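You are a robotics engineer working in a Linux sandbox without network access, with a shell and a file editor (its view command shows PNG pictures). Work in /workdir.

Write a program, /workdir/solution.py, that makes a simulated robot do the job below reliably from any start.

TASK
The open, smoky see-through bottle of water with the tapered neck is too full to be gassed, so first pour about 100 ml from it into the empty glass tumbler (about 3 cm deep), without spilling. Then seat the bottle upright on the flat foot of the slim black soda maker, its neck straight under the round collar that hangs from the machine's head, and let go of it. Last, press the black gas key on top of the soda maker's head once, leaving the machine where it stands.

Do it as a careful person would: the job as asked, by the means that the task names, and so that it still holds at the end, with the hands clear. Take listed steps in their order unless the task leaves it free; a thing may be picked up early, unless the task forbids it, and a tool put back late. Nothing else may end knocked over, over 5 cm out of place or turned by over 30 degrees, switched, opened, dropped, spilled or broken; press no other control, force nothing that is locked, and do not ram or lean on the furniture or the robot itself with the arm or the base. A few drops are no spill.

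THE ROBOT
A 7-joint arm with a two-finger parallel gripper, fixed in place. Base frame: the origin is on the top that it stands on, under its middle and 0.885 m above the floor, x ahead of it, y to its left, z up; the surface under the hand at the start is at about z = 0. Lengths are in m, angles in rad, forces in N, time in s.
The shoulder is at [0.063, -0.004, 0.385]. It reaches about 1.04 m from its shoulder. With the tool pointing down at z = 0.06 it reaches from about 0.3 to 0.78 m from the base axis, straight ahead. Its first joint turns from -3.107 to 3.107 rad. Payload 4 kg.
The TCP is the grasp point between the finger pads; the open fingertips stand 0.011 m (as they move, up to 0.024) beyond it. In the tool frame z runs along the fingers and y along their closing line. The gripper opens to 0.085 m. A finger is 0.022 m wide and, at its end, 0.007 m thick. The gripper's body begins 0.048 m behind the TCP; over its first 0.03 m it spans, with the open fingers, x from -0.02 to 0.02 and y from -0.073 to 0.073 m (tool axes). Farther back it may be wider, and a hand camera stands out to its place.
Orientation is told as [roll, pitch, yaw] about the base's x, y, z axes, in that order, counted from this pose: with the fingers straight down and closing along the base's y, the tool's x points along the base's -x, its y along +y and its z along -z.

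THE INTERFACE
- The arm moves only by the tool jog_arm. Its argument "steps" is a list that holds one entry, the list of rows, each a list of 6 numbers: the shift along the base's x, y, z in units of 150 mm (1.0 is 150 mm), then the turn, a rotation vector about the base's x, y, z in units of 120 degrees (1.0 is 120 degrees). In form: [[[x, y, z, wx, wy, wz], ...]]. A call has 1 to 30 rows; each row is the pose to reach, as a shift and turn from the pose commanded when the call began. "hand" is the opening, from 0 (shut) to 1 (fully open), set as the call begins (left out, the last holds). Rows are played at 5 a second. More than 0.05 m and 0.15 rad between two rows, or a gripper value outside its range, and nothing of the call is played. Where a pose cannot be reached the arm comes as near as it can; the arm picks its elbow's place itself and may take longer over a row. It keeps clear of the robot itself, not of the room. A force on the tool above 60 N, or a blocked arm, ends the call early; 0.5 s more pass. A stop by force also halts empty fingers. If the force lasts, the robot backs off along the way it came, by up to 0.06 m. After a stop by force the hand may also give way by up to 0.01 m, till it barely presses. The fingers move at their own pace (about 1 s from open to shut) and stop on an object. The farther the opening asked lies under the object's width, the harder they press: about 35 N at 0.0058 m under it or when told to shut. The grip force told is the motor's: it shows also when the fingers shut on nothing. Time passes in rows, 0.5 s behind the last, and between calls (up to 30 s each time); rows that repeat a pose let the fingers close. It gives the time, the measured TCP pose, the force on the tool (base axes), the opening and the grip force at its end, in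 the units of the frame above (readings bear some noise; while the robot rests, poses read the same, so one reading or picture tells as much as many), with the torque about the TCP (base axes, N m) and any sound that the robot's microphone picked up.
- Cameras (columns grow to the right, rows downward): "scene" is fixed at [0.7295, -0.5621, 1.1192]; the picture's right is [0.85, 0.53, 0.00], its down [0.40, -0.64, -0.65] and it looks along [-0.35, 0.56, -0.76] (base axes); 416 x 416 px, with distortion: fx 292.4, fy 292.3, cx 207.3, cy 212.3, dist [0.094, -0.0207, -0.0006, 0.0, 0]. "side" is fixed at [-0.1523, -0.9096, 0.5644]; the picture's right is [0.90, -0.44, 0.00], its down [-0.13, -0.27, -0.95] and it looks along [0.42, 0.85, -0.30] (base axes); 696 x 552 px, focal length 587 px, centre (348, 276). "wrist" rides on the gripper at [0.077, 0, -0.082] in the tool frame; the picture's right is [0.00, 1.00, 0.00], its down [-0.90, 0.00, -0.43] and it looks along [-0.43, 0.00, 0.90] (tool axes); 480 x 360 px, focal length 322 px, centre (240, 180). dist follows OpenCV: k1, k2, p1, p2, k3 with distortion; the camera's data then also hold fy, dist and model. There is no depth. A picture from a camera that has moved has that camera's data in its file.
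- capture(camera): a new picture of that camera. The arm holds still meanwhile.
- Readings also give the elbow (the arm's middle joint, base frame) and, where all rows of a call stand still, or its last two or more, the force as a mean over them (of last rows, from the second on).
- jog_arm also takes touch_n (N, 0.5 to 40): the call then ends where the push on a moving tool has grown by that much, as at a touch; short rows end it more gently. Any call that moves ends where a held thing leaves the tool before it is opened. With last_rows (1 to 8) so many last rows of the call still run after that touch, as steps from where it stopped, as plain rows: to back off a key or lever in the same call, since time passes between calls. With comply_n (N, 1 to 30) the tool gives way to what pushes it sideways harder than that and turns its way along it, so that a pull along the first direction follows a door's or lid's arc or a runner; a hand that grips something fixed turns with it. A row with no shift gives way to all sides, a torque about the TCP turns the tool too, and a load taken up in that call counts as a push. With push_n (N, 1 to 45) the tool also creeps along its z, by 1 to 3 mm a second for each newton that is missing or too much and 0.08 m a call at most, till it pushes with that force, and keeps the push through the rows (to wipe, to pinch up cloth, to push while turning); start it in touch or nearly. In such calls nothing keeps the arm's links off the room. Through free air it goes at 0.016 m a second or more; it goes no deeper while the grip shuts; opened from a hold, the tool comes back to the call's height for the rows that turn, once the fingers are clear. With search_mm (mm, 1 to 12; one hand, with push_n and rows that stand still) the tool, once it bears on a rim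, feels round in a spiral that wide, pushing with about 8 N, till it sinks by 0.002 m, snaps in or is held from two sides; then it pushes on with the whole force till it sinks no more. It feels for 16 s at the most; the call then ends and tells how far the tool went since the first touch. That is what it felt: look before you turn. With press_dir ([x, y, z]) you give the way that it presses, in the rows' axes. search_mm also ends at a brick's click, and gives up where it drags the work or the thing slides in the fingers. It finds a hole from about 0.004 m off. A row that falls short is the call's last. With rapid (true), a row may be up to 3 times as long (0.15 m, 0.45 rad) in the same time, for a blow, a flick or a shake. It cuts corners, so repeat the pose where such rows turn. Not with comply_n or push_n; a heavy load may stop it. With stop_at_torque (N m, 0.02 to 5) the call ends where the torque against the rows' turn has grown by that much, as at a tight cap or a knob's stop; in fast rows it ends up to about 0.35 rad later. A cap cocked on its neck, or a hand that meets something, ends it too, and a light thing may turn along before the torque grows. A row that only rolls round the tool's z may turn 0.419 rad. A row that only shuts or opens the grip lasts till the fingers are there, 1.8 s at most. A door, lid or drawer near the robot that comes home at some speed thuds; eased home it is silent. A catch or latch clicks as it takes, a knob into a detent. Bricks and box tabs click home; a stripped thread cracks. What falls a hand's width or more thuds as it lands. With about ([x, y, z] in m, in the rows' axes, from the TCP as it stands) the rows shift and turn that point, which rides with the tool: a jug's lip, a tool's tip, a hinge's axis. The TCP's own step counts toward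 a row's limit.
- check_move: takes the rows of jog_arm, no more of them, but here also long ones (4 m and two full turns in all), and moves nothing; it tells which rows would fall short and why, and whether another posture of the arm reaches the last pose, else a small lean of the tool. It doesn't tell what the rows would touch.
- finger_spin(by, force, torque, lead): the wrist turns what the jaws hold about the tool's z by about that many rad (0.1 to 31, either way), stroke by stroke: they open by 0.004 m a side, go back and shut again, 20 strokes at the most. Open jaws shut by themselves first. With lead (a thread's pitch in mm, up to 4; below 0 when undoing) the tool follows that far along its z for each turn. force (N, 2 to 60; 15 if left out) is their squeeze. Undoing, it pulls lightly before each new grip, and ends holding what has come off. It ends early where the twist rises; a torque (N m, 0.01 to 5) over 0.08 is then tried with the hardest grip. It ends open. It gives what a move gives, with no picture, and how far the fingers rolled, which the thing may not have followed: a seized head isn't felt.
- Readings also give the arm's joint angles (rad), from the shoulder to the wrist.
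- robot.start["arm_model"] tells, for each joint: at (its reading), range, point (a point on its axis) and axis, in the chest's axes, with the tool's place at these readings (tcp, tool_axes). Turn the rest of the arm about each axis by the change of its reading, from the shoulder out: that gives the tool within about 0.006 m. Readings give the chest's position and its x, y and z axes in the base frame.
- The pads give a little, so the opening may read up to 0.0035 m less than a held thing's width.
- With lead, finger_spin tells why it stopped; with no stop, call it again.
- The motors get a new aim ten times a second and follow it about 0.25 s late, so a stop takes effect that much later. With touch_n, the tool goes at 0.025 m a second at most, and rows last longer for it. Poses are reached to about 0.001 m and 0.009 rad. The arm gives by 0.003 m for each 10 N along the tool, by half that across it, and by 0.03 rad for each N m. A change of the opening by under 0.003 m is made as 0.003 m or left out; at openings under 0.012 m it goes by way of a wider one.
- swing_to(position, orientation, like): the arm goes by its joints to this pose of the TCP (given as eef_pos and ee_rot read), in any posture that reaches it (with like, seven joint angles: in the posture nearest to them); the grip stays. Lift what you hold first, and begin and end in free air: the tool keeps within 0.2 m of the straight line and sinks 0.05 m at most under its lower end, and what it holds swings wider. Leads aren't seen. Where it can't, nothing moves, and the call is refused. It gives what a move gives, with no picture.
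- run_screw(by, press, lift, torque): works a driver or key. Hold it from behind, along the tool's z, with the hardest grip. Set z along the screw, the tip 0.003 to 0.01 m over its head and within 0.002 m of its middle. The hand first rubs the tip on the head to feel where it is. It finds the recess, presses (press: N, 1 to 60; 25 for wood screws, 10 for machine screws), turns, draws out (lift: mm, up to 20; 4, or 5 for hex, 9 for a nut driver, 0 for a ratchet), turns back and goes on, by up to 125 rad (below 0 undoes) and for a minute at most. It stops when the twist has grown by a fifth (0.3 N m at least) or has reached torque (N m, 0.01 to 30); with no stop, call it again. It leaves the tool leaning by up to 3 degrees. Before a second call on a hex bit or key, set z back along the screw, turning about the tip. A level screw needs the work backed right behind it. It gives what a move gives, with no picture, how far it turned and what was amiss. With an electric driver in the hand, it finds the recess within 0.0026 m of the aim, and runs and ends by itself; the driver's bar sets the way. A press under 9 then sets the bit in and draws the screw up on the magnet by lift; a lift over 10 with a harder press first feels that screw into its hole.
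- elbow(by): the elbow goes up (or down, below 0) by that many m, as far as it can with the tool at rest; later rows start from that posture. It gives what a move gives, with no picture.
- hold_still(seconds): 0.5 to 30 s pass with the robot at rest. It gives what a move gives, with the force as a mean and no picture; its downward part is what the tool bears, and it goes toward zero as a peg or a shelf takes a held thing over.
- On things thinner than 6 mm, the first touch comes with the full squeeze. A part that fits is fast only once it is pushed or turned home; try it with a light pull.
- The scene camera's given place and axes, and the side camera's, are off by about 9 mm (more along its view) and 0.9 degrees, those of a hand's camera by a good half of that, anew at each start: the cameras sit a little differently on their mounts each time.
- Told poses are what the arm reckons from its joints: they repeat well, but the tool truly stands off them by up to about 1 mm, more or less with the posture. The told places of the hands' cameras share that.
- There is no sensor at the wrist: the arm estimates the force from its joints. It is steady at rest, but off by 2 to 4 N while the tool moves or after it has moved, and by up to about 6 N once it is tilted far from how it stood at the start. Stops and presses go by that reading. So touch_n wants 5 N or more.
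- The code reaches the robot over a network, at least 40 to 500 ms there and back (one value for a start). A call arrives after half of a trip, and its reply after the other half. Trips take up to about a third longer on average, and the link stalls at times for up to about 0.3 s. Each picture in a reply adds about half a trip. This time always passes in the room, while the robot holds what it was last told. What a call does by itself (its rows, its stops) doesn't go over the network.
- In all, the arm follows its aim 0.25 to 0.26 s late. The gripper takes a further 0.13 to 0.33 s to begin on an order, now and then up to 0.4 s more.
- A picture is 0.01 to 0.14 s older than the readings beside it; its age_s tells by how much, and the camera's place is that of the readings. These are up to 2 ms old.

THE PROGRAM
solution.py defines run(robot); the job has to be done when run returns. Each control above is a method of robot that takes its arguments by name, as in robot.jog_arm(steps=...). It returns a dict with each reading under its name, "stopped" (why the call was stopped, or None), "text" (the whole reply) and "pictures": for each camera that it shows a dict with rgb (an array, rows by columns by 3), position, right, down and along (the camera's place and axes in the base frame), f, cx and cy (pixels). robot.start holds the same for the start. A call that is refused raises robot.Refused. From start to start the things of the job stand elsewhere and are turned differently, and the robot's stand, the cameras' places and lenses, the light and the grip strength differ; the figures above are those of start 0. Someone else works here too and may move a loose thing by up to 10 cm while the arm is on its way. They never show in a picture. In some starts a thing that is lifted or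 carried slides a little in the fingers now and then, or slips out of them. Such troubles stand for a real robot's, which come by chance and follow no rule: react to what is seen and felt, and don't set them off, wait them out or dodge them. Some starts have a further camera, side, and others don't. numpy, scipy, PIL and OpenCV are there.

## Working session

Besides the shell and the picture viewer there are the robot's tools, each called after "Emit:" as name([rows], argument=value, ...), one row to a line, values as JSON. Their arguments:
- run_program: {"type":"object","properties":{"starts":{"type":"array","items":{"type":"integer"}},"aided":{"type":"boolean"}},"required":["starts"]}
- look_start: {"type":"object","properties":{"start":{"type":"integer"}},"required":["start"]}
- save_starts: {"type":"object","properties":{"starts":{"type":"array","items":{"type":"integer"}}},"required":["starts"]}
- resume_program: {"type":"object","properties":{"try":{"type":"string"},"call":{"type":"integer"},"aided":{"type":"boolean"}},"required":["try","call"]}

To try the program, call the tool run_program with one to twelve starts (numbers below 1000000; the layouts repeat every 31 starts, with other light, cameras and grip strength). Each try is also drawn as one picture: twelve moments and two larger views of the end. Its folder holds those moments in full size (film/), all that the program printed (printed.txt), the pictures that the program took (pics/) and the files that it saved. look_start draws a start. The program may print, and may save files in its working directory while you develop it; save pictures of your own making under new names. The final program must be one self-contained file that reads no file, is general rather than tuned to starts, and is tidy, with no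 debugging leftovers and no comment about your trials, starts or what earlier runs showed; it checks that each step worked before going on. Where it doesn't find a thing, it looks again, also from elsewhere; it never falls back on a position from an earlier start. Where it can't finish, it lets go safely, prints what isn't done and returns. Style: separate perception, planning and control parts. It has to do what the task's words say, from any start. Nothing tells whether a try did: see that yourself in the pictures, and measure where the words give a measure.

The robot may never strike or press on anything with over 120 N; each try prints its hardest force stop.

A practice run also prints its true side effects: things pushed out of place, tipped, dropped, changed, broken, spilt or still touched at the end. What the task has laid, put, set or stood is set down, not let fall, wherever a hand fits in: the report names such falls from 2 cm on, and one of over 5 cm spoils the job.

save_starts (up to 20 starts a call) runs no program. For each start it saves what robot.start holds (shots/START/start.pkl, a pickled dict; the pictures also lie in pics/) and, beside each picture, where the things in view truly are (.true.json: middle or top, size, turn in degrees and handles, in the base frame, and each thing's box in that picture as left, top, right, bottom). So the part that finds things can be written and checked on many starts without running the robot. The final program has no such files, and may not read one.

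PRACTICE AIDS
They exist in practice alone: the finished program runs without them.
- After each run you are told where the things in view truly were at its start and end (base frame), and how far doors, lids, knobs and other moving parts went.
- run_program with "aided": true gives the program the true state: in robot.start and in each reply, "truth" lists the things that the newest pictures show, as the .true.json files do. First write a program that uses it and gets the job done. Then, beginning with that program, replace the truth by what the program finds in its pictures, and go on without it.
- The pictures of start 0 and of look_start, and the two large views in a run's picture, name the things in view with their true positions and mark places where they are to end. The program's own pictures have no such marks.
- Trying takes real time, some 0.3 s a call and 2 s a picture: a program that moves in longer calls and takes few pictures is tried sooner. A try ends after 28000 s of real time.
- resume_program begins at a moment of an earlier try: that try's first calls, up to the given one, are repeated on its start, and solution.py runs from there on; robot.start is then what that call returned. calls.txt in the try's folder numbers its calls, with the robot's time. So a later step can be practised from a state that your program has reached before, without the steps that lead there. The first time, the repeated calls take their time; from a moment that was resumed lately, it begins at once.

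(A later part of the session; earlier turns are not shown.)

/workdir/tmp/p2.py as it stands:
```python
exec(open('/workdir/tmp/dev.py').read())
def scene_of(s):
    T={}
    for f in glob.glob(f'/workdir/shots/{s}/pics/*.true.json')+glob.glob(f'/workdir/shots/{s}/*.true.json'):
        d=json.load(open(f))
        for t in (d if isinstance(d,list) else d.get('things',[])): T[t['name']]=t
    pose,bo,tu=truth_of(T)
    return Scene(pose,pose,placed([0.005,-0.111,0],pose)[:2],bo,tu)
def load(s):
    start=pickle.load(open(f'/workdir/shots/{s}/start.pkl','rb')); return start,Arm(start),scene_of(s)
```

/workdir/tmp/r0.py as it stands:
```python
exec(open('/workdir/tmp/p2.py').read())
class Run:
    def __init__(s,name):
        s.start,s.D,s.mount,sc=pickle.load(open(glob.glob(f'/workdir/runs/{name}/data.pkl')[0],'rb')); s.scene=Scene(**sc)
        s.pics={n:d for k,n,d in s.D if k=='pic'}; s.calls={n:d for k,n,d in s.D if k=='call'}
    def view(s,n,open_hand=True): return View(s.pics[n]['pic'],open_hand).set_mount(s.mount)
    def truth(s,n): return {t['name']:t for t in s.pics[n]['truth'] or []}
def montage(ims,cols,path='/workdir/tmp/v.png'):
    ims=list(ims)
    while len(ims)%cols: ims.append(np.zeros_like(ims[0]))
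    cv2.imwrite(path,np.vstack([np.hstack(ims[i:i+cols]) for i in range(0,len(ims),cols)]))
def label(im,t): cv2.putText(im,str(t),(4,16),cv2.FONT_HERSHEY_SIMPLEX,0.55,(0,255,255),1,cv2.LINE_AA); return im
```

```bash
cd /workdir && for r in 009_start0 009_start9 009_start16 008_start0; do echo == $r; grep -n "!\|STOP\|water  =\|> seat\|> press\|> pour" runs/$r/log.txt | sed 's/  */ /g' | cut -c1-190 | head -50; done; tail -12 runs/009_start7/log.txt | cut -c1-260; ls runs/009_start7
```

```text
== 009_start0
44: 43.1 > pour 
101: 97.3 . #52 rows 6 {'touch_n': 6.0} tcp [0.1904, -0.4387, 0.1113] F [0.0, -1.6, -1.8] op 0.0732 STOP stopped in row 5: the force on the tool changed by as much as was asked; the commande
186: 147.6 > pour_out [0.1513, -0.431, 0.015, -0.0] 1.4633 
209: 176.0 . #95 rows 7 {'touch_n': 6.0} tcp [0.1431, -0.4313, 0.0834] F [2.5, -0.1, -0.3] op 0.0728 STOP stopped in row 6: the force on the tool changed by as much as was asked; the command
247: 194.3 > pour_out [0.1516, -0.4319, 0.015, -0.0] 1.4713 
270: 222.5 . #119 rows 7 {'touch_n': 6.0} tcp [0.142, -0.4322, 0.0902] F [2.8, 0.6, -0.6] op 0.0728 STOP stopped in row 6: the force on the tool changed by as much as was asked; the commande
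281: 226.8 > seat 
337: 268.5 ! check_grip Slipped the bottle slid in the fingers
339: 273.2 ! slide_in Slipped the bottle slid in the fingers
365: 292.5 ! check_grip Slipped the bottle slid in the fingers
366: 292.5 ! carry Slipped the bottle slid in the fingers
426: 331.9 ! check_grip Slipped the bottle slid in the fingers
428: 337.8 ! slide_in Slipped the bottle slid in the fingers
471: 367.6 ! check_grip Slipped the bottle slid in the fingers
473: 373.1 ! slide_in Slipped the bottle slid in the fingers
524: 408.2 ! check_grip Slipped the bottle slid in the fingers
527: 415.6 ! slide_in Slipped the bottle slid in the fingers
578: 448.8 ! check_grip Slipped the bottle slid in the fingers
580: 452.3 ! slide_in Slipped the bottle slid in the fingers
583: 456.0 . #252 rows 7 {'touch_n': 6.0} tcp [0.651, 0.0703, 0.0999] F [0.6, -0.4, -2.8] op 0.0728 STOP stopped in row 7: the force on the tool changed by as much as was asked; the commande
634: 511.9 ! look_at Trouble no free way to that pose
644: 513.7 ! look_at Trouble no free way to that pose
713: 582.5 ! look_at Trouble no free way to that pose
752: 642.2 ! look_at Trouble no free way to that pose
753: 642.2 ! _search Trouble the bottle was not found standing on the table
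754: 642.2 ! find_bottle Trouble the bottle was not found standing on the table
755: 642.2 ! look_ahead Trouble the bottle was not found standing on the table
756: 642.2 ! seat Trouble the bottle was not found standing on the table
== 009_start9
58: 60.7 > pour 
95: 87.5 . #43 rows 7 {'touch_n': 6.0} tcp [0.2453, 0.1458, 0.1045] F [0.8, 1.2, -1.0] op 0.0731 STOP stopped in row 5: the force on the tool changed by as much as was asked; the commanded p
192: 160.2 ! check_grip Slipped the bottle slid in the fingers
193: 160.2 ! carry Slipped the bottle slid in the fingers
195: 162.0 . #83 rows 4 {'touch_n': 6.0} tcp [0.2459, 0.1487, 0.0982] F [0.6, 2.4, 0.6] op 0.0748 STOP stopped in row 3: the force on the tool changed by as much as was asked; the commanded 
284: 210.6 > pour_out [0.2122, 0.1407, 0.015, 2.618] 1.4609 
307: 241.4 . #124 rows 7 {'touch_n': 6.0} tcp [0.218, 0.1367, 0.083] F [1.4, 2.4, -2.4] op 0.0745 STOP stopped in row 6: the force on the tool changed by as much as was asked; the commanded 
318: 245.9 > seat 
355: 278.8 ! check_grip Slipped the bottle slid in the fingers
356: 278.8 ! carry Slipped the bottle slid in the fingers
358: 280.7 . #142 rows 5 {'touch_n': 6.0} tcp [0.2141, 0.1343, 0.1298] F [1.4, 0.0, -0.2] op 0.0751 STOP stopped in row 3: the force on the tool changed by as much as was asked; the commande
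405: 314.1 ! check_grip Slipped the bottle slid in the fingers
407: 320.5 ! slide_in Slipped the bottle slid in the fingers
451: 359.4 ! check_grip Slipped the bottle slid in the fingers
452: 359.4 ! carry Slipped the bottle slid in the fingers
455: 365.0 . #185 rows 7 {'touch_n': 6.0} tcp [0.6708, 0.0385, 0.1061] F [-4.0, 0.3, -3.3] op 0.0731 STOP stopped in row 6: the force on the tool changed by as much as was asked; the command
514: 422.6 ! check_grip Slipped the bottle slid in the fingers
515: 422.6 ! carry Slipped the bottle slid in the fingers
538: 442.6 ! carry Slipped the bottle left the fingers
636: 497.7 ! check_grip Slipped the bottle slid in the fingers
638: 503.6 ! slide_in Slipped the bottle slid in the fingers
642: 509.3 . #260 rows 7 {'touch_n': 6.0} tcp [0.639, 0.0354, 0.1024] F [-6.1, 0.4, -4.5] op 0.0705 STOP stopped in row 4: the force on the tool changed by as much as was asked; the commande
748: 633.1 ! check_grip Slipped the bottle slid in the fingers
749: 633.1 ! carry Slipped the bottle slid in the fingers
752: 637.8 . #313 rows 7 {'touch_n': 6.0} tcp [0.675, 0.0392, 0.1091] F [-3.7, 1.7, -5.0] op 0.0731 STOP stopped in row 5: the force on the tool changed by as much as was asked; the commande
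838: 706.4 . #352 rows 7 {'touch_n': 6.0} tcp [0.7684, 0.0377, 0.1194] F [-4.5, -0.1, -2.4] op 0.0731 STOP stopped in row 4: the force on the tool changed by as much as was asked; the comman
848: 712.7 > press_key 
861: 738.7 ! press_key Trouble the key was not felt
== 009_start16
9: 43.2 ! survey Trouble the robot refused a motion (it found no way there; nothing moved)
10: 43.2 ! find_all Trouble the robot refused a motion (it found no way there; nothing moved)
11: 43.2 ! find Trouble the robot refused a motion (it found no way there; nothing moved)
== 008_start0
40: 42.9 > pour 
93: 98.1 . #48 rows 7 {'touch_n': 6.0} tcp [0.0859, -0.3938, 0.0929] F [2.8, 2.1, 0.5] op 0.0740 STOP stopped in row 6: the force on the tool changed by as much as was asked; the commanded p
153: 133.8 ! check_grip Slipped the bottle slid in the fingers
154: 133.8 ! carry Slipped the bottle slid in the fingers
157: 135.3 . #70 rows 4 {'touch_n': 6.0} tcp [0.0848, -0.3931, 0.1084] F [4.9, 0.2, 1.8] op 0.0748 STOP stopped in row 3: the force on the tool changed by as much as was asked; the commanded
190: 153.5 > pour_out [0.1878, -0.4264, 0.015, -0.0524] 1.4479 
223: 184.9 . #97 rows 7 {'touch_n': 6.0} tcp [0.0678, -0.4205, 0.0947] F [1.8, 0.2, 0.1] op 0.0744 STOP stopped in row 6: the force on the tool changed by as much as was asked; the commanded
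273: 212.0 > pour_out [0.1733, -0.4218, 0.015, -0.1833] 1.4674 
306: 243.2 . #130 rows 7 {'touch_n': 6.0} tcp [0.0553, -0.4, 0.0934] F [3.7, 2.2, -0.2] op 0.0732 STOP stopped in row 5: the force on the tool changed by as much as was asked; the commanded 
327: 253.0 > seat 
384: 298.5 . #162 rows 7 {'touch_n': 6.0} tcp [0.6639, -0.0584, 0.0964] F [-0.3, -1.6, -2.0] op 0.0744 STOP stopped in row 7: the force on the tool changed by as much as was asked; the comma
420: 319.6 . #176 rows 7 {'touch_n': 6.0} tcp [0.6276, -0.0233, 0.1079] F [-0.8, -1.0, -2.2] op 0.0748 STOP stopped in row 7: the force on the tool changed by as much as was asked; the comma
452: 337.0 . #188 rows 7 {'touch_n': 6.0} tcp [0.6286, -0.0232, 0.0918] F [0.1, -1.3, -2.7] op 0.0744 STOP stopped in row 6: the force on the tool changed by as much as was asked; the comman
544: 443.9 . #236 rows 7 {'touch_n': 6.0} tcp [0.6293, -0.0241, 0.092] F [-0.3, -1.5, -2.6] op 0.0744 STOP stopped in row 5: the force on the tool changed by as much as was asked; the comman
576: 462.5 ! check_grip Slipped the bottle slid in the fingers
577: 462.5 ! carry Slipped the bottle slid in the fingers
582: 472.4 . #251 rows 6 {'touch_n': 6.0} tcp [0.6521, 0.0201, 0.1271] F [-0.4, -0.2, -2.4] op 0.0740 STOP stopped in row 6: the force on the tool changed by as much as was asked; the comman
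618: 491.4 . #265 rows 7 {'touch_n': 6.0} tcp [0.6312, -0.0203, 0.0919] F [-1.0, -1.7, -3.8] op 0.0732 STOP stopped in row 6: the force on the tool changed by as much as was asked; the comma
627: 495.7 ! face_bottle Trouble there is no free way to take the bottle
628: 495.7 ! seat Trouble there is no free way to take the bottle
 282.3    . #129 rows 1 {'hand': 0.0} tcp [0.4111, 0.4513, 0.2761] F [4.9, -2.5, 0.1] op 0.0000  
 285.9    . #130 swing  tcp [0.4894, 0.3443, 0.1507] F [2.8, -1.1, 0.5] op 0.0000  
 287.8    . #131 swing  tcp [0.6675, 0.325, 0.348] F [3.5, -3.3, -1.2] op 0.0000  
 292.2    . #132 swing  tcp [0.578, 0.5203, 0.4618] F [3.2, -2.1, -0.4] op 0.0000  
 293.8    . #133 swing  tcp [0.5035, 0.5513, 0.4183] F [3.5, -1.1, 0.1] op 0.0000  
 296.0    . #134 rows 7  tcp [0.5031, 0.5512, 0.3779] F [3.4, -1.9, 0.4] op 0.0000  
 299.9    . #135 rows 16 {'touch_n': 15.0} tcp [0.5034, 0.5509, 0.3657] F [-0.1, -3.9, 13.9] op 0.0000  
 302.1    . #136 rows 7  tcp [0.5032, 0.551, 0.408] F [2.4, -1.5, -0.7] op 0.0000  
 302.1    > rise  
 305.1      . #137 rows 11  tcp [0.5032, 0.5509, 0.5671] F [3.0, -1.1, -0.4] op 0.0000  
 305.1  ! press_key Trouble the key was not felt
 305.1  scene Scene(station=array([0.488 , 0.5414, 0.7864]), maker=array([0.4878, 0.5411, 0.782 ]), canister=array([0.5687, 0.4665]), bottle=array([0.4864, 0.5406]), tumbler=array([0.2076, 0.2549]))
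calls.txt
data.pkl
film
film.png
log.txt
pics
printed.txt
solution.py
```

```bash
cd /workdir && python tmp/h1.py list 2>&1 | cut -c1-150 | awk '{print}' | head -150
```

```text
008_start0 38 grip 0.0920 13.0 0.0000 c [ 0.2 -0.1 -0.6] tilt 0.1 true 0 lev 0.1172 0.074 34.2
008_start0 40 grip 0.0920 13.0 0.0000 c [ 0.  -0.7 -0.9] tilt 0.2 true 0 lev 0.1172 0.074 34.1
008_start0 42 grip 0.0920 13.0 0.0000 c [ 0.1 -0.8 -0.5] tilt 0.1 true 1 lev 0.1172 0.074 34.5
008_start0 44 grip 0.0920 13.0 0.0000 c [-0.3 -0.1 -0.4] tilt 0.3 true 0 lev 0.1172 0.074 34.4
008_start0 46 grip 0.0920 13.0 0.0000 c [ 0.1 -0.7 -1. ] tilt 0.3 true 0 lev 0.1172 0.074 33.7
008_start0 69 grip 0.0920 13.0 0.0000 c [  0.2  -1.  -16.4] tilt 0.1 true 0 lev 0.1175 0.0748 34.6
008_start0 78 grip 0.0920 13.0 0.0000 c [ 1.5 -1.1  0.3] tilt 0.4 true 0 lev 0.1175 0.0744 34.4
008_start0 80 grip 0.0920 13.0 0.0000 c [ 0.7 -1.  -2.6] tilt 0.2 true 0 lev 0.1175 0.0744 34.7
008_start0 82 grip 0.0954 13.0 0.0006 c [ 0.3 -0.5  1.3] tilt 0.2 true 0 lev 0.1175 0.0744 34.7
008_start0 84 grip 0.0954 13.0 0.0006 c [ 0.6 -0.6  0.4] tilt 56.1 true 56 lev 0.1175 0.0744 34.7
008_start0 90 grip 0.0954 13.0 0.0006 c [ 0.1 -1.4  0.1] tilt 55.9 true 56 lev 0.1175 0.0744 34.3
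008_start0 93 grip 0.0954 13.0 0.0006 c [ 0.1 -0.9  0.7] tilt 0.2 true 0 lev 0.1175 0.0744 34.0
008_start0 95 grip 0.0954 13.0 0.0006 c [ 0.  -0.8  1. ] tilt 0.2 true 0 lev 0.1175 0.0744 34.6
008_start0 113 grip 0.0920 13.0 0.0000 c [ 1.7 -0.4 -0. ] tilt 0.1 true 0 lev 0.0995 0.074 34.5
008_start0 115 grip 0.0920 13.0 0.0000 c [ 1.4 -0.7  0. ] tilt 0.4 true 1 lev 0.0995 0.074 34.0
008_start0 117 grip 0.0920 13.0 0.0000 c [ 1.7 -1.2 -0.7] tilt 55.8 true 56 lev 0.0995 0.074 34.4
008_start0 123 grip 0.0920 13.0 0.0000 c [ 0.4 -1.4 -1.3] tilt 56.3 true 56 lev 0.0995 0.0732 32.0
008_start0 126 grip 0.0920 13.0 0.0000 c [ 0.1 -1.  -0.1] tilt 0.5 true 1 lev 0.0995 0.0732 32.1
008_start0 128 grip 0.0920 13.0 0.0000 c [-0.2 -1.  -0.9] tilt 0.2 true 1 lev 0.0995 0.0732 32.2
008_start0 150 grip 0.0920 13.0 0.0000 c [-0.7 -0.4 -0.7] tilt 0.1 true 0 lev 0.0910 0.0744 34.2
008_start0 152 grip 0.0920 13.0 0.0000 c [-1.1 -1.1 -3.1] tilt 0.2 true 0 lev 0.0910 0.0744 34.5
008_start0 154 grip 0.0973 15.1 -0.0001 c [ 0.1 -0.2  1.8] tilt 0.5 true 2 lev 0.0910 0.0744 34.9
008_start0 156 grip 0.0973 15.1 -0.0001 c [-0.8 -0.2  2.3] tilt 0.2 true 2 lev 0.0910 0.0744 34.5
008_start0 158 grip 0.0973 15.1 -0.0001 c [-0.3 -0.7  2.3] tilt 0.1 true 2 lev 0.0910 0.0744 34.4
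008_start0 160 grip 0.0973 15.1 -0.0001 c [-0.1 -0.3  1.6] tilt 0.2 true 2 lev 0.0910 0.0744 34.5
008_start0 170 grip 0.0920 13.0 0.0000 c [  0.2  -0.2 -15.3] tilt 0.2 true 0 lev 0.0910 0.0748 34.3
008_start0 172 grip 0.1107 14.4 0.0003 c [-0.5 -0.   3.9] tilt 0.2 true 2 lev 0.0910 0.0748 34.5
008_start0 174 grip 0.1107 14.4 0.0003 c [-0.  -0.2  3.9] tilt 0.1 true 2 lev 0.0910 0.0748 34.9
008_start0 184 grip 0.0920 13.0 0.0000 c [-0.1 -0.   0.3] tilt 0.1 true 0 lev 0.0910 0.0744 34.5
008_start0 186 grip 0.0920 13.0 0.0000 c [ 0.1 -0.7  0.8] tilt 0.1 true 0 lev 0.0910 0.0744 34.0
008_start0 232 grip 0.0920 13.0 0.0000 c [ 0.7 -0.2 -0.3] tilt 0.2 true 0 lev 0.0910 0.0744 34.1
008_start0 234 grip 0.0920 13.0 0.0000 c [ 0.2 -0.5  0.1] tilt 0.2 true 0 lev 0.0910 0.0744 34.4
008_start0 244 grip 0.0920 13.0 0.0000 c [ 0.5 -0.4  0.2] tilt 0.1 true 1 lev 0.0910 0.0744 34.4
008_start0 246 grip 0.0920 13.0 0.0000 c [ -3.2  -0.2 -16.6] tilt 0.5 true 0 lev 0.0910 0.074 34.1
008_start0 248 grip 0.1118 14.0 -0.0031 c [ -3.4   0.2 -12.9] tilt 0.2 true 1 lev 0.0910 0.074 34.2
008_start0 259 grip 0.0920 13.0 0.0000 c [-5.3 -0.8  0.8] tilt 0.4 true 1 lev 0.0910 0.0732 33.8
008_start0 261 grip 0.0925 14.5 -0.0043 c [-0.3 -0.6  1.4] tilt 0.1 true 2 lev 0.0910 0.0732 34.3
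008_start0 263 grip 0.0925 14.5 -0.0043 c [-0.8 -0.1  1.4] tilt 0.2 true 2 lev 0.0910 0.0732 34.2
009_start0 40 grip 0.1000 18.0 0.0080 c [-0.5  0.1  0.4] tilt 0.3 true 1 lev 0.1170 0.074 34.8
009_start0 42 grip 0.1000 18.0 0.0080 c [-0.6 -0.1 -7.8] tilt 0.3 true 3 lev 0.1170 0.0732 32.7
009_start0 44 grip 0.1086 22.8 0.0096 c [-1.9 -1.1  0.4] tilt 0.1 true 2 lev 0.1170 0.0732 32.1
009_start0 46 grip 0.1086 22.8 0.0096 c [-1.3 -0.5 -2.8] tilt 0.3 true 1 lev 0.1170 0.0732 31.8
009_start0 48 grip 0.1116 24.6 0.0087 c [-0.2 -0.3  0.2] tilt 0.1 true 0 lev 0.1170 0.0732 32.4
009_start0 50 grip 0.1116 24.6 0.0087 c [0.3 0.1 0.5] tilt 0.1 true 0 lev 0.1170 0.0732 32.6
009_start0 82 grip 0.0830 13.0 0.0080 c [ 0.  -1.  -0.7] tilt 0.2 true 1 lev 0.1170 0.0728 34.6
009_start0 84 grip 0.0830 13.0 0.0080 c [ 0.7 -0.8 -0.7] tilt 0.1 true 0 lev 0.1170 0.0728 34.5
009_start0 86 grip 0.0830 13.0 0.0080 c [-0.1 -1.7 -1. ] tilt 55.9 true 56 lev 0.1170 0.0728 35.3
009_start0 92 grip 0.0830 13.0 0.0080 c [ 0.5 -1.2 -1.5] tilt 56.3 true 56 lev 0.1170 0.0728 34.6
009_start0 106 grip 0.0830 13.0 0.0080 c [ 0.6 -0.6  0. ] tilt 0.1 true 0 lev 0.0967 0.0728 34.5
009_start0 108 grip 0.0830 13.0 0.0080 c [ 0.7 -0.7  0.1] tilt 0.3 true 1 lev 0.0967 0.0728 34.3
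009_start0 110 grip 0.0830 13.0 0.0080 c [-0.6 -1.3 -6.4] tilt 55.7 true 55 lev 0.0967 0.0728 34.5
009_start0 116 grip 0.0899 17.0 0.0091 c [ 0.1 -1.1  0. ] tilt 55.9 true 56 lev 0.0967 0.0728 34.6
009_start0 136 grip 0.1000 18.0 0.0080 c [ 0.9 -0.4  0.1] tilt 0.2 true 0 lev 0.0905 0.074 34.3
009_start0 138 grip 0.1000 18.0 0.0080 c [ 0.7 -0.5  0.1] tilt 0.2 true 0 lev 0.0905 0.074 34.9
009_start0 140 grip 0.1000 18.0 0.0080 c [ 0.1 -0.5  0.9] tilt 0.3 true 0 lev 0.0905 0.074 34.0
009_start0 142 grip 0.1000 18.0 0.0080 c [0.4 0.  0.3] tilt 0.4 true 0 lev 0.0905 0.074 33.8
009_start0 144 grip 0.1000 18.0 0.0080 c [ 0.6 -0.6  1.1] tilt 0.1 true 0 lev 0.0905 0.074 34.4
009_start0 146 grip 0.1000 18.0 0.0080 c [0.8 0.2 0.7] tilt 0.0 true 0 lev 0.0905 0.074 35.0
009_start0 158 grip 0.1000 18.0 0.0080 c [-5.  -0.5 -0.7] tilt 0.1 true 0 lev 0.0905 0.0744 34.4
009_start0 174 grip 0.1000 18.0 0.0080 c [ 1.3  0.1 -0.9] tilt 0.1 true 0 lev 0.0905 0.074 35.2
009_start0 176 grip 0.1000 18.0 0.0080 c [ 2.  -0.4 -0.5] tilt 0.3 true 1 lev 0.0905 0.074 34.8
009_start0 178 grip 0.1000 18.0 0.0080 c [ 1.9 -0.6 -1. ] tilt 0.2 true 0 lev 0.0905 0.074 34.4
009_start0 180 grip 0.1000 18.0 0.0080 c [ 1.8 -0.2 -0.3] tilt 0.2 true 0 lev 0.0905 0.074 34.4
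009_start0 192 grip 0.1000 18.0 0.0080 c [-0.6 -0.4  0.1] tilt 0.3 true 1 lev 0.0905 0.0732 34.2
009_start0 194 grip 0.1000 18.0 0.0080 c [ 0.1 -0.4  0.1] tilt 0.4 true 0 lev 0.0905 0.0732 34.9
009_start0 196 grip 0.1000 18.0 0.0080 c [-1.2 -0.6  0.2] tilt 0.2 true 0 lev 0.0905 0.0732 34.8
009_start0 198 grip 0.1093 20.3 0.0086 c [-0.5  0.1  9.7] tilt 0.2 true 2 lev 0.0905 0.0732 34.5
009_start0 200 grip 0.1093 20.3 0.0086 c [-0.1 -0.4  9.2] tilt 0.4 true 3 lev 0.0905 0.0732 34.8
009_start0 212 grip 0.1000 18.0 0.0080 c [ 0.1 -0.9  0.4] tilt 0.1 true 0 lev 0.0905 0.0732 33.8
009_start0 214 grip 0.1000 18.0 0.0080 c [ 1.1 -0.1 -0.2] tilt 0.1 true 0 lev 0.0905 0.0732 34.6
009_start0 216 grip 0.1000 18.0 0.0080 c [ 0.8 -0.2  0.1] tilt 0.2 true 0 lev 0.0905 0.0732 34.0
009_start0 218 grip 0.1000 18.0 0.0080 c [ 0.8 -0.9  0.1] tilt 0.2 true 0 lev 0.0905 0.0732 33.9
009_start0 220 grip 0.1096 24.0 0.0122 c [-1.8 -0.2  8.7] tilt 0.1 true 6 lev 0.0905 0.0732 34.3
009_start0 222 grip 0.1096 24.0 0.0122 c [-2.4  0.   7.9] tilt 0.4 true 3 lev 0.0905 0.0732 34.9
009_start0 224 grip 0.1096 24.0 0.0122 c [-3.7 -0.6  7.8] tilt 1.5 true 14 lev 0.0905 0.0732 34.1
009_start0 237 grip 0.1000 18.0 0.0080 c [-11.2  -0.4   9.3] tilt 0.3 true 11 lev 0.0905 0.0728 34.8
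009_start0 239 grip 0.0892 11.4 0.0046 c [-9.2 -0.2 -1.4] tilt 0.3 true 17 lev 0.0905 0.0728 35.0
009_start0 241 grip 0.0923 12.2 0.0040 c [-8.9 -0.1  1.4] tilt 0.4 true 17 lev 0.0905 0.0728 34.6
009_start0 243 grip 0.0923 12.2 0.0040 c [-8.1 -0.7 -0.3] tilt 0.2 true 15 lev 0.0905 0.0728 34.4
009_start0 245 grip 0.0923 12.2 0.0040 c [-7.7 -0.4 -0.9] tilt 0.2 true 15 lev 0.0905 0.0728 34.2
009_start0 247 grip 0.0923 12.2 0.0040 c [-7.7 -0.7 -1.3] tilt 0.5 true 15 lev 0.0905 0.0728 34.2
009_start0 249 grip 0.0923 12.2 0.0040 c [-8.8 -0.4 -1.1] tilt 0.2 true 15 lev 0.0905 0.0728 34.1
009_start7 36 grip 0.1000 18.0 0.0080 c [ 0.9 -0.5  0.9] tilt 0.3 true 0 lev 0.1180 0.0732 37.7
009_start7 38 grip 0.1000 18.0 0.0080 c [1.4 0.2 0.8] tilt 0.1 true 0 lev 0.1180 0.0732 37.2
009_start7 60 grip 0.0830 13.0 0.0080 c [ 0.3 -0.7 -0.4] tilt 0.3 true 1 lev 0.1180 0.0744 37.8
009_start7 62 grip 0.0830 13.0 0.0080 c [ 0.6  0.4 -0.3] tilt 0.2 true 0 lev 0.1180 0.0744 37.4
009_start7 64 grip 0.0830 13.0 0.0080 c [ 0.5 -0.6 -0.3] tilt 55.7 true 55 lev 0.1180 0.0744 37.7
009_start7 70 grip 0.0830 13.0 0.0080 c [ 0.4 -1.  -0.6] tilt 56.1 true 56 lev 0.1180 0.0744 37.8
009_start7 84 grip 0.0830 13.0 0.0080 c [-0.6  0.5  0.8] tilt 0.2 true 0 lev 0.0980 0.0741 37.6
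009_start7 86 grip 0.0830 13.0 0.0080 c [-0.9  0.3  0.8] tilt 0.2 true 0 lev 0.0980 0.0741 37.2
009_start7 88 grip 0.0830 13.0 0.0080 c [-0.5 -0.4  0.2] tilt 55.9 true 56 lev 0.0980 0.0741 37.5
009_start7 94 grip 0.0830 13.0 0.0080 c [-0.4 -0.2  0.4] tilt 56.4 true 56 lev 0.0980 0.0741 37.6
009_start7 110 grip 0.1000 18.0 0.0080 c [-0.9 -0.7  0.1] tilt 0.2 true 0 lev 0.0898 0.0744 38.2
009_start7 112 grip 0.1000 18.0 0.0080 c [-0.7  0.3 -0.6] tilt 0.2 true 0 lev 0.0898 0.0744 37.6
009_start7 114 grip 0.1000 18.0 0.0080 c [-0.4  0.  -0.4] tilt 0.2 true 0 lev 0.0898 0.0744 37.6
009_start7 116 grip 0.1000 18.0 0.0080 c [-0.9 -0.1 -0.6] tilt 0.2 true 0 lev 0.0898 0.0744 37.0
009_start7 118 grip 0.1000 18.0 0.0080 c [-0.6  0.6  0.2] tilt 0.1 true 0 lev 0.0898 0.0744 37.1
009_start7 120 grip 0.1000 18.0 0.0080 c [-0.4  0.5 -0.8] tilt 0.0 true 0 lev 0.0898 0.0744 36.8
009_start7 122 grip 0.1000 18.0 0.0080 c [-1.3  0.3 -0.8] tilt 0.2 true 0 lev 0.0898 0.0744 36.9
009_start9 35 grip 0.1000 18.0 0.0080 c [ 0.7 -0.1  0.8] tilt 0.2 true 0 lev 0.1180 0.0737 26.8
009_start9 37 grip 0.1000 18.0 0.0080 c [0.5 0.4 0.4] tilt 0.1 true 0 lev 0.1180 0.0737 26.9
009_start9 39 grip 0.1000 18.0 0.0080 c [ 1.3 -0.1 -3.4] tilt 0.1 true 1 lev 0.1180 0.0731 25.2
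009_start9 41 grip 0.1029 18.2 0.0088 c [ 0.5 -0.2 -1.7] tilt 0.4 true 2 lev 0.1180 0.0731 25.5
009_start9 82 grip 0.0830 13.0 0.0080 c [  1.4   0.1 -15.2] tilt 0.1 true 0 lev 0.1180 0.0748 4.8
009_start9 111 grip 0.0830 13.0 0.0080 c [ 1.3 -0.2 -0.1] tilt 0.2 true 0 lev 0.1182 0.0745 27.0
009_start9 113 grip 0.0830 13.0 0.0080 c [ 2.3 -0.9  0.1] tilt 0.3 true 0 lev 0.1182 0.0745 26.8
009_start9 115 grip 0.0830 13.0 0.0080 c [ 2.4 -0.2 -0.5] tilt 55.9 true 56 lev 0.1182 0.0745 26.7
009_start9 121 grip 0.0830 13.0 0.0080 c [2.4 0.1 0.4] tilt 56.4 true 56 lev 0.1182 0.0745 25.8
009_start9 139 grip 0.1000 18.0 0.0080 c [ -0.2  -0.5 -13.7] tilt 0.2 true 0 lev 0.0953 0.0751 26.6
009_start9 141 grip 0.1142 20.2 0.0080 c [ -3.6  -0.3 -15.6] tilt 0.4 true 0 lev 0.0953 0.0751 26.8
009_start9 150 grip 0.1000 18.0 0.0080 c [1.6 0.  0.4] tilt 0.1 true 0 lev 0.0953 0.0745 26.4
009_start9 152 grip 0.1000 18.0 0.0080 c [1.7 0.1 0.7] tilt 0.0 true 0 lev 0.0953 0.0745 26.7
009_start9 154 grip 0.1000 18.0 0.0080 c [ 0.6  0.3 -1.1] tilt 0.0 true 0 lev 0.0953 0.0745 25.5
009_start9 156 grip 0.1081 23.0 0.0094 c [ 0.  -0.4  6.3] tilt 0.0 true 5 lev 0.0953 0.0745 25.6
009_start9 158 grip 0.1081 23.0 0.0094 c [-0.5 -0.1  5. ] tilt 0.3 true 5 lev 0.0953 0.0737 24.3
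009_start9 160 grip 0.1081 23.0 0.0094 c [-0.8 -0.2  4.9] tilt 0.3 true 5 lev 0.0953 0.0737 24.1
009_start9 162 grip 0.1081 23.0 0.0094 c [-0.9 -0.3  5.6] tilt 0.3 true 4 lev 0.0953 0.0737 24.1
009_start9 179 grip 0.1000 18.0 0.0080 c [8.8 0.2 0. ] tilt 0.5 true 1 lev 0.0953 0.0731 26.6
009_start9 181 grip 0.1110 13.2 0.0134 c [ 1.9  0.1 12.9] tilt 0.1 true 5 lev 0.0953 0.0731 26.2
009_start9 183 grip 0.1110 13.2 0.0134 c [ 2.2 -0.1 12.6] tilt 0.3 true 5 lev 0.0953 0.0731 26.9
009_start9 213 grip 0.1000 18.0 0.0080 c [  7.1   0.8 -15.9] tilt 0.1 true 0 lev 0.0953 0.0745 26.1
009_start9 240 grip 0.1000 18.0 0.0080 c [ 9.3  0.3 -1.1] tilt 0.5 true 1 lev 0.0953 0.0739 26.5
009_start9 242 grip 0.1121 12.9 0.0148 c [ 2.8  0.4 12.7] tilt 0.2 true 5 lev 0.0953 0.0739 26.7
009_start9 244 grip 0.1095 14.3 0.0170 c [0.  0.1 9.6] tilt 0.5 true 4 lev 0.0953 0.0739 26.4
009_start9 246 grip 0.1095 14.3 0.0170 c [3.7 0.1 8.7] tilt 0.3 true 1 lev 0.0953 0.0725 26.6
009_start9 248 grip 0.1060 15.7 0.0191 c [ 2.5 -0.2  5. ] tilt 0.2 true 0 lev 0.0953 0.0725 26.7
009_start9 250 grip 0.1060 15.7 0.0191 c [2.4 0.  4.7] tilt 0.2 true 0 lev 0.0953 0.0725 26.7
009_start9 252 grip 0.1060 15.7 0.0191 c [7.7 0.1 2.1] tilt 0.5 true 4 lev 0.0953 0.0708 21.6
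009_start9 254 grip 0.1060 15.7 0.0191 c [7.  0.  2.2] tilt 0.2 true 4 lev 0.0953 0.0708 22.2
009_start9 256 grip 0.1060 15.7 0.0191 c [7.6 0.5 2.2] tilt 0.3 true 4 lev 0.0953 0.0708 21.7
009_start9 307 grip 0.1000 18.0 0.0080 c [ 6.5 -0.2 -0.9] tilt 0.2 true 0 lev 0.0953 0.0731 26.3
009_start9 309 grip 0.1114 15.0 0.0135 c [ 0.8  0.6 10.7] tilt 0.3 true 3 lev 0.0953 0.0731 26.6
009_start9 311 grip 0.1114 15.0 0.0135 c [ 0.5  0.4 11.6] tilt 0.3 true 3 lev 0.0953 0.0731 25.9
009_start9 338 grip 0.1000 18.0 0.0080 c [-0.7 -0.1 -0.3] tilt 0.2 true 0 lev 0.0953 0.0739 26.7
009_start9 340 grip 0.1000 18.0 0.0080 c [-1.   0.9 -2.8] tilt 0.1 true 0 lev 0.0953 0.0731 25.0
009_start9 342 grip 0.1074 20.7 0.0087 c [-1.3  0.1  4.7] tilt 0.4 true 2 lev 0.0953 0.0731 24.3
009_start9 344 grip 0.1074 20.7 0.0087 c [-0.6  0.2  5.2] tilt 0.2 true 3 lev 0.0953 0.0731 24.9
009_start9 346 grip 0.1074 20.7 0.0087 c [-1.1 -0.1  5. ] tilt 0.2 true 3 lev 0.0953 0.0731 24.9
009_start9 348 grip 0.1074 20.7 0.0087 c [-1.7 -0.4  4.4] tilt 0.2 true 2 lev 0.0953 0.0731 24.1
009_start9 350 grip 0.1074 20.7 0.0087 c [-1.6 -0.2  5.3] tilt 0.3 true 2 lev 0.0953 0.0731 24.2
```

```bash
cd /workdir && cat > tmp/m1.py <<'E'
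exec(open('/workdir/tmp/r0.py').read())
for name in sys.argv[1:]:
    R=Run(name); last={}
    for n,d in R.pics.items():
        for t in d['truth'] or []:
            if t['name']=='soda bottle' and d['grip']: last.pop(t['name'],None); continue
            c=np.array(t.get('centre',t.get('top',[0,0,0])))
            if t['name'] in last and np.linalg.norm(c-last[t['name']][1])>0.004:
                print(name,t['name'],'pic',last[t['name']][0],'->',n,last[t['name']][1],c,'tcp',np.round(R.pics[last[t['name']][0]]['tcp'],3),np.round(d['tcp'],3))
            last[t['name']]=(n,c)
E
python tmp/m1.py 008_start0 009_start0 009_start7 009_start9; cat runs/009_start0/printed.txt | head -30; head -60 runs/009_start0/log.txt | cut -c1-200
```

```text
009_start0 tumbler pic 20 -> 35 [ 0.215 -0.318  0.046] [ 0.153 -0.313  0.046] tcp [ 0.126 -0.368  0.246] [ 0.345 -0.129  0.1  ]
009_start0 soda maker gas key pic 222 -> 224 [0.751 0.168 0.34 ] [0.755 0.168 0.34 ] tcp [0.69  0.109 0.13 ] [0.725 0.145 0.129]
009_start0 soda maker stand pic 224 -> 232 [0.737 0.15  0.016] [0.727 0.14  0.016] tcp [0.725 0.145 0.129] [ 0.577 -0.016  0.099]
009_start0 soda maker gas key pic 224 -> 232 [0.755 0.168 0.34 ] [0.744 0.158 0.34 ] tcp [0.725 0.145 0.129] [ 0.577 -0.016  0.099]
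009_start0 soda maker bottle collar pic 224 -> 232 [0.737 0.15  0.269] [0.727 0.14  0.269] tcp [0.725 0.145 0.129] [ 0.577 -0.016  0.099]
009_start0 soda maker pic 224 -> 232 [0.771 0.18  0.19 ] [0.761 0.17  0.19 ] tcp [0.725 0.145 0.129] [ 0.577 -0.016  0.099]
009_start9 soda bottle pic 218 -> 225 [0.671 0.046 0.111] [0.667 0.033 0.111] tcp [ 0.59  -0.049  0.099] [ 0.59  -0.06   0.097]
Not done: seating the bottle, pressing the gas key (the bottle was not found standing on the table).
   0.0  > find  
   0.0    > find_all  
   0.0      > survey  
   1.2        . #1 swing  tcp [0.3186, 0.1718, 0.6364] F [0.5, 0.3, -1.0] op 0.0852  
   3.9        . #2 swing  tcp [0.2959, 0.1669, 0.6777] F [-0.4, 0.2, -1.6] op 0.0852  
   7.7        . #3 swing  tcp [0.2676, 0.2408, 0.6235] F [1.9, -0.3, 0.8] op 0.0852  
  11.3        . #4 swing  tcp [0.2037, 0.3076, 0.5603] F [-0.8, -0.2, -0.3] op 0.0852  
  11.3        . #5 picture wrist  soda bottle [0.334, -0.013, 0.111]  tumbler [0.215, -0.318, 0.046] 
  15.0        . #6 swing  tcp [0.2731, 0.4576, 0.5598] F [-0.2, -2.0, -0.3] op 0.0852  
  15.0        . #7 picture wrist  soda bottle [0.334, -0.013, 0.111]  tumbler [0.215, -0.318, 0.046] 
  17.4        . #8 swing  tcp [0.4315, 0.2902, 0.5604] F [-0.3, 0.9, -1.1] op 0.0852  
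  17.4        . #9 picture wrist  soda bottle [0.334, -0.013, 0.111]  tumbler [0.215, -0.318, 0.046] 
  20.4        . #10 swing  tcp [0.3871, 0.0876, 0.5602] F [0.3, 0.3, 0.3] op 0.0852  
  20.4        . #11 picture wrist  soda bottle [0.334, -0.013, 0.111]  tumbler [0.215, -0.318, 0.046] 
  24.2        . #12 swing  tcp [0.557, 0.0878, 0.56] F [-0.2, -0.2, -0.2] op 0.0852  
  24.2        . #13 picture wrist  soda bottle [0.334, -0.013, 0.111]  tumbler [0.215, -0.318, 0.046] 
  28.0        . #14 swing  tcp [0.3205, -0.2185, 0.5599] F [1.0, 1.1, 0.8] op 0.0852  
  28.0        . #15 picture wrist  soda bottle [0.334, -0.013, 0.111]  tumbler [0.215, -0.318, 0.046] 
  28.0        > calibrate  
  28.0          < calibrate_mount None  = [-0.0034, -0.0006, 0.0008, 0.004, -0.002, 0.004] cpu 3.7
  28.0        < fit_outline station_outline reaches=(4, 3, 2) = ([0.734, 0.1524, 0.7937], 0.5652) cpu 0.3
  28.0      < find_station   = [0.734, 0.1524, 0.7937] cpu 1.2
  28.0      > find_bottle  
  28.0        > _search  bottle bottle_candidates close_view locate_bottle 
  28.0          < bottle_candidates   = ([0.332, -0.016]) cpu 0.3
  28.0          > look_at  bottle bottle_outline [0.332, -0.016] 0.1100 <(24,)> (42, 52) (0.3300, 0.3800) 
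  36.3            . #16 swing  tcp [0.2199, -0.2595, 0.4703] F [-0.4, 0.2, 3.0] op 0.0852  
  39.8            . #17 swing  tcp [0.2344, -0.1849, 0.3038] F [-1.7, -1.4, 1.0] op 0.0852  
  39.8            . #18 picture wrist  soda bottle [0.334, -0.013, 0.111]  tumbler [0.215, -0.318, 0.046] 
  39.8          < look_at  =  cpu 0.2
  39.8              < fit_outline bottle_outline [0.332, -0.016]  = ([0.334, -0.0126], 0.8600) cpu 0.0
  39.8            < search_near bottle_outline [0.332, -0.016] 0.0210  = ([0.334, -0.0126], 0.8600) cpu 0.0
  39.8            < water_level   = 0.1173 cpu 0.0
  39.8          < locate_bottle    = True cpu 0.1
  39.8      > find_tumbler  
  39.8        > _search  tumbler tumbler_candidates close_view locate_tumbler 
  39.8          < tumbler_candidates   = ([0.216, -0.316]) cpu 1.4
  39.8          > look_at  tumbler tumbler_outline [0.216, -0.316] 0.0800 <(24,)> (55, 68) (0.3000, 0.3600) 
  43.1            . #19 swing  tcp [0.1257, -0.3677, 0.246] F [0.9, 0.9, 1.0] op 0.0852  
  43.1            . #20 picture wrist  soda bottle [0.334, -0.013, 0.111]  tumbler [0.215, -0.318, 0.046] 
  43.1          < look_at  =  cpu 0.1
  43.1            < fit_outline tumbler_outline [0.216, -0.316] line=True = ([0.214, -0.3173], 0.9722) cpu 0.0
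  43.1          < locate_tumbler    = True cpu 0.0
  43.1  > pour  
  43.1    > line_up  pour_goals longest=0.1000
  43.1      < plan  Goals(480, 2.7)  = Carry([0.334, -0.0126, 0.015, 1.6581]->[0.274, -0.4213, 0.015, 0.5236] cost 16.1) cpu 1.4
  43.1      < plan  Goals(400, 3.8)  = Carry([0.334, -0.0126, 0.015, 1.6581]->[0.1983, -0.4363, 0.015, 0.274] cost 11.1) cpu 0.8
  43.1      > face_bottle  Carry([0.334, -0.0126, 0.015, 1.6581]->[0.1983, -0.4363, 0.015, 0.274] cost 11.1) 
  50.4        . #21 swing  tcp [0.0321, -0.4745, 0.3831] F [1.0, -0.9, -0.3] op 0.0852  
  52.1        . #22 swing  tcp [-0.1761, -0.6326, 0.3724] F [3.7, 2.5, 1.9] op 0.0852  
  53.8        . #23 swing  tcp [-0.4919, -0.6437, 0.4353] F [3.8, 3.4, 2.1] op 0.0852  
  55.2        . #24 swing  tcp [-0.649, -0.587, 0.4826] F [3.9, 2.9, 1.2] op 0.0852  
  57.4        . #25 swing  tcp [-0.4619, -0.5606, 0.8655] F [3.6, 4.0, 1.6] op 0.0852  
  59.6        . #26 swing  tcp [-0.1474, -0.5126, 1.0646] F [3.0, 3.6, 2.4] op 0.0852  
  60.8        . #27 swing  tcp [-0.0274, -0.5174, 1.056] F [4.1, 2.4, 2.3] op 0.0852  
  62.7        . #28 swing  tcp [-0.001, -0.5616, 0.7976] F [5.3, 3.4, 2.2] op 0.0852  
  63.9        . #29 swing  tcp [0.0549, -0.5515, 0.7719] F [2.2, 4.0, 0.9] op 0.0852  
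  66.1        . #30 swing  tcp [0.208, -0.5579, 0.5685] F [1.8, 3.0, 2.6] op 0.0852  
  68.8        . #31 swing  tcp [0.2761, -0.4492, 0.2632] F [-0.3, 0.5, 0.4] op 0.0852  
  71.4        . #32 swing  tcp [0.3021, -0.232, 0.1388] F [-1.2, -2.4, -2.1] op 0.0852  
```

```bash
cd /workdir && cat > tmp/m2.py <<'E'
exec(open('/workdir/tmp/r0.py').read())
R=Run('009_start7')
for n in (134,135,136): print(n,R.calls[n]['text'][:900],'\n',R.calls[n].get('heard'))
R=Run('009_start9')
for n in sorted(R.calls)[-5:-1]: print(n,R.calls[n]['text'][:500],'\n',R.calls[n].get('heard'))
print(R.truth(356))
E
python tmp/m2.py; grep -n "135\|134\|136" runs/009_start7/calls.txt | cut -c1-400
```

```text
134 clock: 296.0
eef_pos: [0.5031, 0.5512, 0.3779]
ee_rot: [0.002, 0.696, -1.836]
contact_force: [3.4, -1.9, 0.4]
torque: [0.15, 0.36, 0.43]
opening: 0.0
grip_force: 30.7
joint angles: [0.393, 0.695, -0.648, 1.33, 0.134, 0.59, 0.429]
elbow: [0.3081, 0.0959, 0.7109]
joints allow a turn about the tool's z of: [4.189, -3.316]
chest position: [0.0001, -0.0001, 0.3847]
chest axes: [[1.0, 0.0, 0.0], [0.0, 1.0, 0.0], [0.0, 0.0, 1.0]] 
 None
135 clock: 299.9
eef_pos: [0.5034, 0.5509, 0.3657]
ee_rot: [0.0, 0.71, -1.836]
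contact_force: [-0.1, -3.9, 13.9]
torque: [-0.17, 0.31, 0.45]
opening: 0.0
grip_force: 28.2
joint angles: [0.38, 0.707, -0.654, 1.365, 0.133, 0.538, 0.442]
elbow: [0.3138, 0.0939, 0.7071]
joints allow a turn about the tool's z of: [4.363, -3.316]
chest position: [0.0, -0.0002, 0.3847]
chest axes: [[1.0, 0.0, 0.0002], [0.0, 1.0, 0.0003], [-0.0002, -0.0003, 1.0]]
heard: click 
 click
136 clock: 302.1
eef_pos: [0.5032, 0.551, 0.408]
ee_rot: [-0.002, 0.69, -1.838]
contact_force: [2.4, -1.5, -0.7]
torque: [0.34, 0.16, 0.09]
opening: 0.0
grip_force: 30.9
joint angles: [0.4, 0.67, -0.651, 1.26, 0.124, 0.684, 0.424]
elbow: [0.3011, 0.094, 0.7169]
joints allow a turn about the tool's z of: [4.189, -3.142]
chest position: [0.0001, -0.0001, 0.3847]
chest axes: [[1.0, 0.0, 0.0], [0.0, 1.0, 0.0], [0.0, 0.0, 1.0]] 
 None
362 clock: 727.6
eef_pos: [0.7946, 0.0364, 0.4189]
ee_rot: [-0.001, 0.695, -2.78]
contact_force: [-2.5, -0.7, -1.5]
torque: [0.24, -0.27, 0.0]
opening: 0.0
grip_force: 15.2
joint angles: [-0.293, 0.663, -0.449, 1.166, 0.04, 0.702, 0.363]
elbow: [0.3041, -0.08, 0.7178]
chest position: [-0.0001, 0.0, 0.3848]
chest axes: [[1.0, 0.0001, 0.0], [-0.0001, 1.0, 0.0], [0.0, 0.0, 1.0]] 
 None
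363 clock: 729.6
eef_pos: [0.7946, 0.0377, 0.378]
ee_rot: [0.005, 0.703, -2.766]
contact_force: [-0.8, 0.4, 1.6]
torque: [-0.01, 0.42, 0.03]
opening: 0.0
grip_force: 15.5
joint angles: [-0.305, 0.695, -0.456, 1.26, 0.042, 0.578, 0.389]
elbow: [0.3129, -0.0859, 0.7099]
joints allow a turn about the tool's z of: [4.014, -3.316]
chest position: [-0.0001, 0.0, 0.3848]
chest axes: [[1.0, 0.0, 0.0], [0.0, 1.0, 0.0], [0.0, 0.0, 1.0]] 
 None
364 clock: 733.5
eef_pos: [0.7944, 0.0369, 0.3661]
ee_rot: [-0.002, 0.705, -2.77]
contact_force: [-7.7, 0.0, 11.3]
torque: [0.06, -0.16, 0.17]
opening: 0.0
grip_force: 16.8
joint angles: [-0.312, 0.707, -0.461, 1.281, 0.04, 0.546, 0.4]
elbow: [0.316, -0.0889, 0.707]
joints allow a turn about the tool's z of: [4.189, -3.316]
chest position: [-0.0002, 0.0, 0.3848]
chest axes: [[1.0, 0.0, 0.0004], [0.0, 1.0, 0.0], [-0.0004, 0.0, 1.0]]
heard: click 
 click
365 clock: 735.6
eef_pos: [0.7944, 0.0364, 0.4066]
ee_rot: [-0.007, 0.693, -2.782]
contact_force: [-1.2, 0.2, -2.7]
torque: [0.16, -0.35, 0.05]
opening: 0.0
grip_force: 15.4
joint angles: [-0.295, 0.674, -0.447, 1.189, 0.035, 0.674, 0.372]
elbow: [0.3068, -0.0811, 0.7148]
joints allow a turn about the tool's z of: [4.014, -3.316]
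chest position: [-0.0001, 0.0, 0.3848]
chest axes: [[1.0, 0.0, 0.0], [0.0, 1.0, 0.0], [0.0, 0.0, 1.0]] 
 None
{'soda bottle': {'name': 'soda bottle', 'centre': [0.774, 0.038, 0.127], 'size': [0.076, 0.074, 0.222], 'yaw': 7.0, 'tilt': 0, 'foot_top_z': [0.016, 0.238]}, 'tumbler': {'name': 'tumbler', 'centre': [0.181, 0.257, 0.046], 'size': [0.08, 0.078, 0.092], 'yaw': -143.0, 'tilt': 0, 'foot_top_z': [0.0, 0.092]}, 'soda maker stand': {'name': 'soda maker stand', 'top': [0.775, 0.038, 0.016], 'size': [0.09, 0.09], 'yaw': -90.0}, 'soda maker gas key': {'name': 'soda maker gas key', 'centre': [0.8, 0.038, 0.34], 'handles': [[0.8, 0.038, 0.345]], 'moves': 'slides', 'axis': [0.0, 0.0, -1.0], 'now': -0.0, 'shut_open': [0.0, 0.004]}, 'coffee canister': {'name': 'coffee canister', 'centre': [0.78, -0.072, 0.1], 'size': [0.096, 0.096, 0.2], 'yaw': 90.0, 'tilt': 0, 'foot_top_z': [0.0, 0.2]}, 'coffee canister lid': {'name': 'coffee canister lid', 'centre': [0.78, -0.072, 0.21], 'size': [0.1, 0.1, 0.02], 'yaw': 90.0, 'tilt': 0, 'foot_top_z': [0.2, 0.22]}, 'soda maker bottle collar': {'name': 'soda maker bottle collar', 'centre': [0.775, 0.038, 0.269], 'handles': [[0.775, 0.038, 0.27]], 'moves': 'slides', 'axis': [0.0, 0.0, -1.0], 'now': 0.0, 'shut_open': [0.0, 0.03]}, 'soda maker': {'name': 'soda maker', 'centre': [0.82, 0.034, 0.19], 'size': [0.107, 0.21, 0.379], 'yaw': -90.0, 'tilt': 0, 'foot_top_z': [0.0, 0.379]}, 'ice maker': {'name': 'ice maker', 'centre': [0.785, 0.31, 0.205], 'size': [0.26, 0.4, 0.41], 'yaw': 0.0, 'tilt': 0, 'foot_top_z': [0.0, 0.41]}, 'ice maker lid': {'name': 'ice maker lid', 'centre': [0.785, 0.232, 0.407], 'handles': [[0.785, 0.1, 0.407]], 'moves': 'turns', 'axis': [-1.0, 0.0, 0.0], 'pivot': [0.785, 0.357, 0.412], 'now': -0.0, 'shut_open': [0.0, 100.0]}, 'ice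 maker plug': {'name': 'ice maker plug', 'centre': [0.447, 0.41, 0.09], 'size': [0.036, 0.04, 0.043], 'yaw': 90.0, 'tilt': 90, 'foot_top_z': [0.07, 0.11]}}
59:59 135.0 s jog_arm
60:60 135.3 s capture
134:134 296.0 s jog_arm
135:135 299.9 s jog_arm
136:136 302.1 s jog_arm
```

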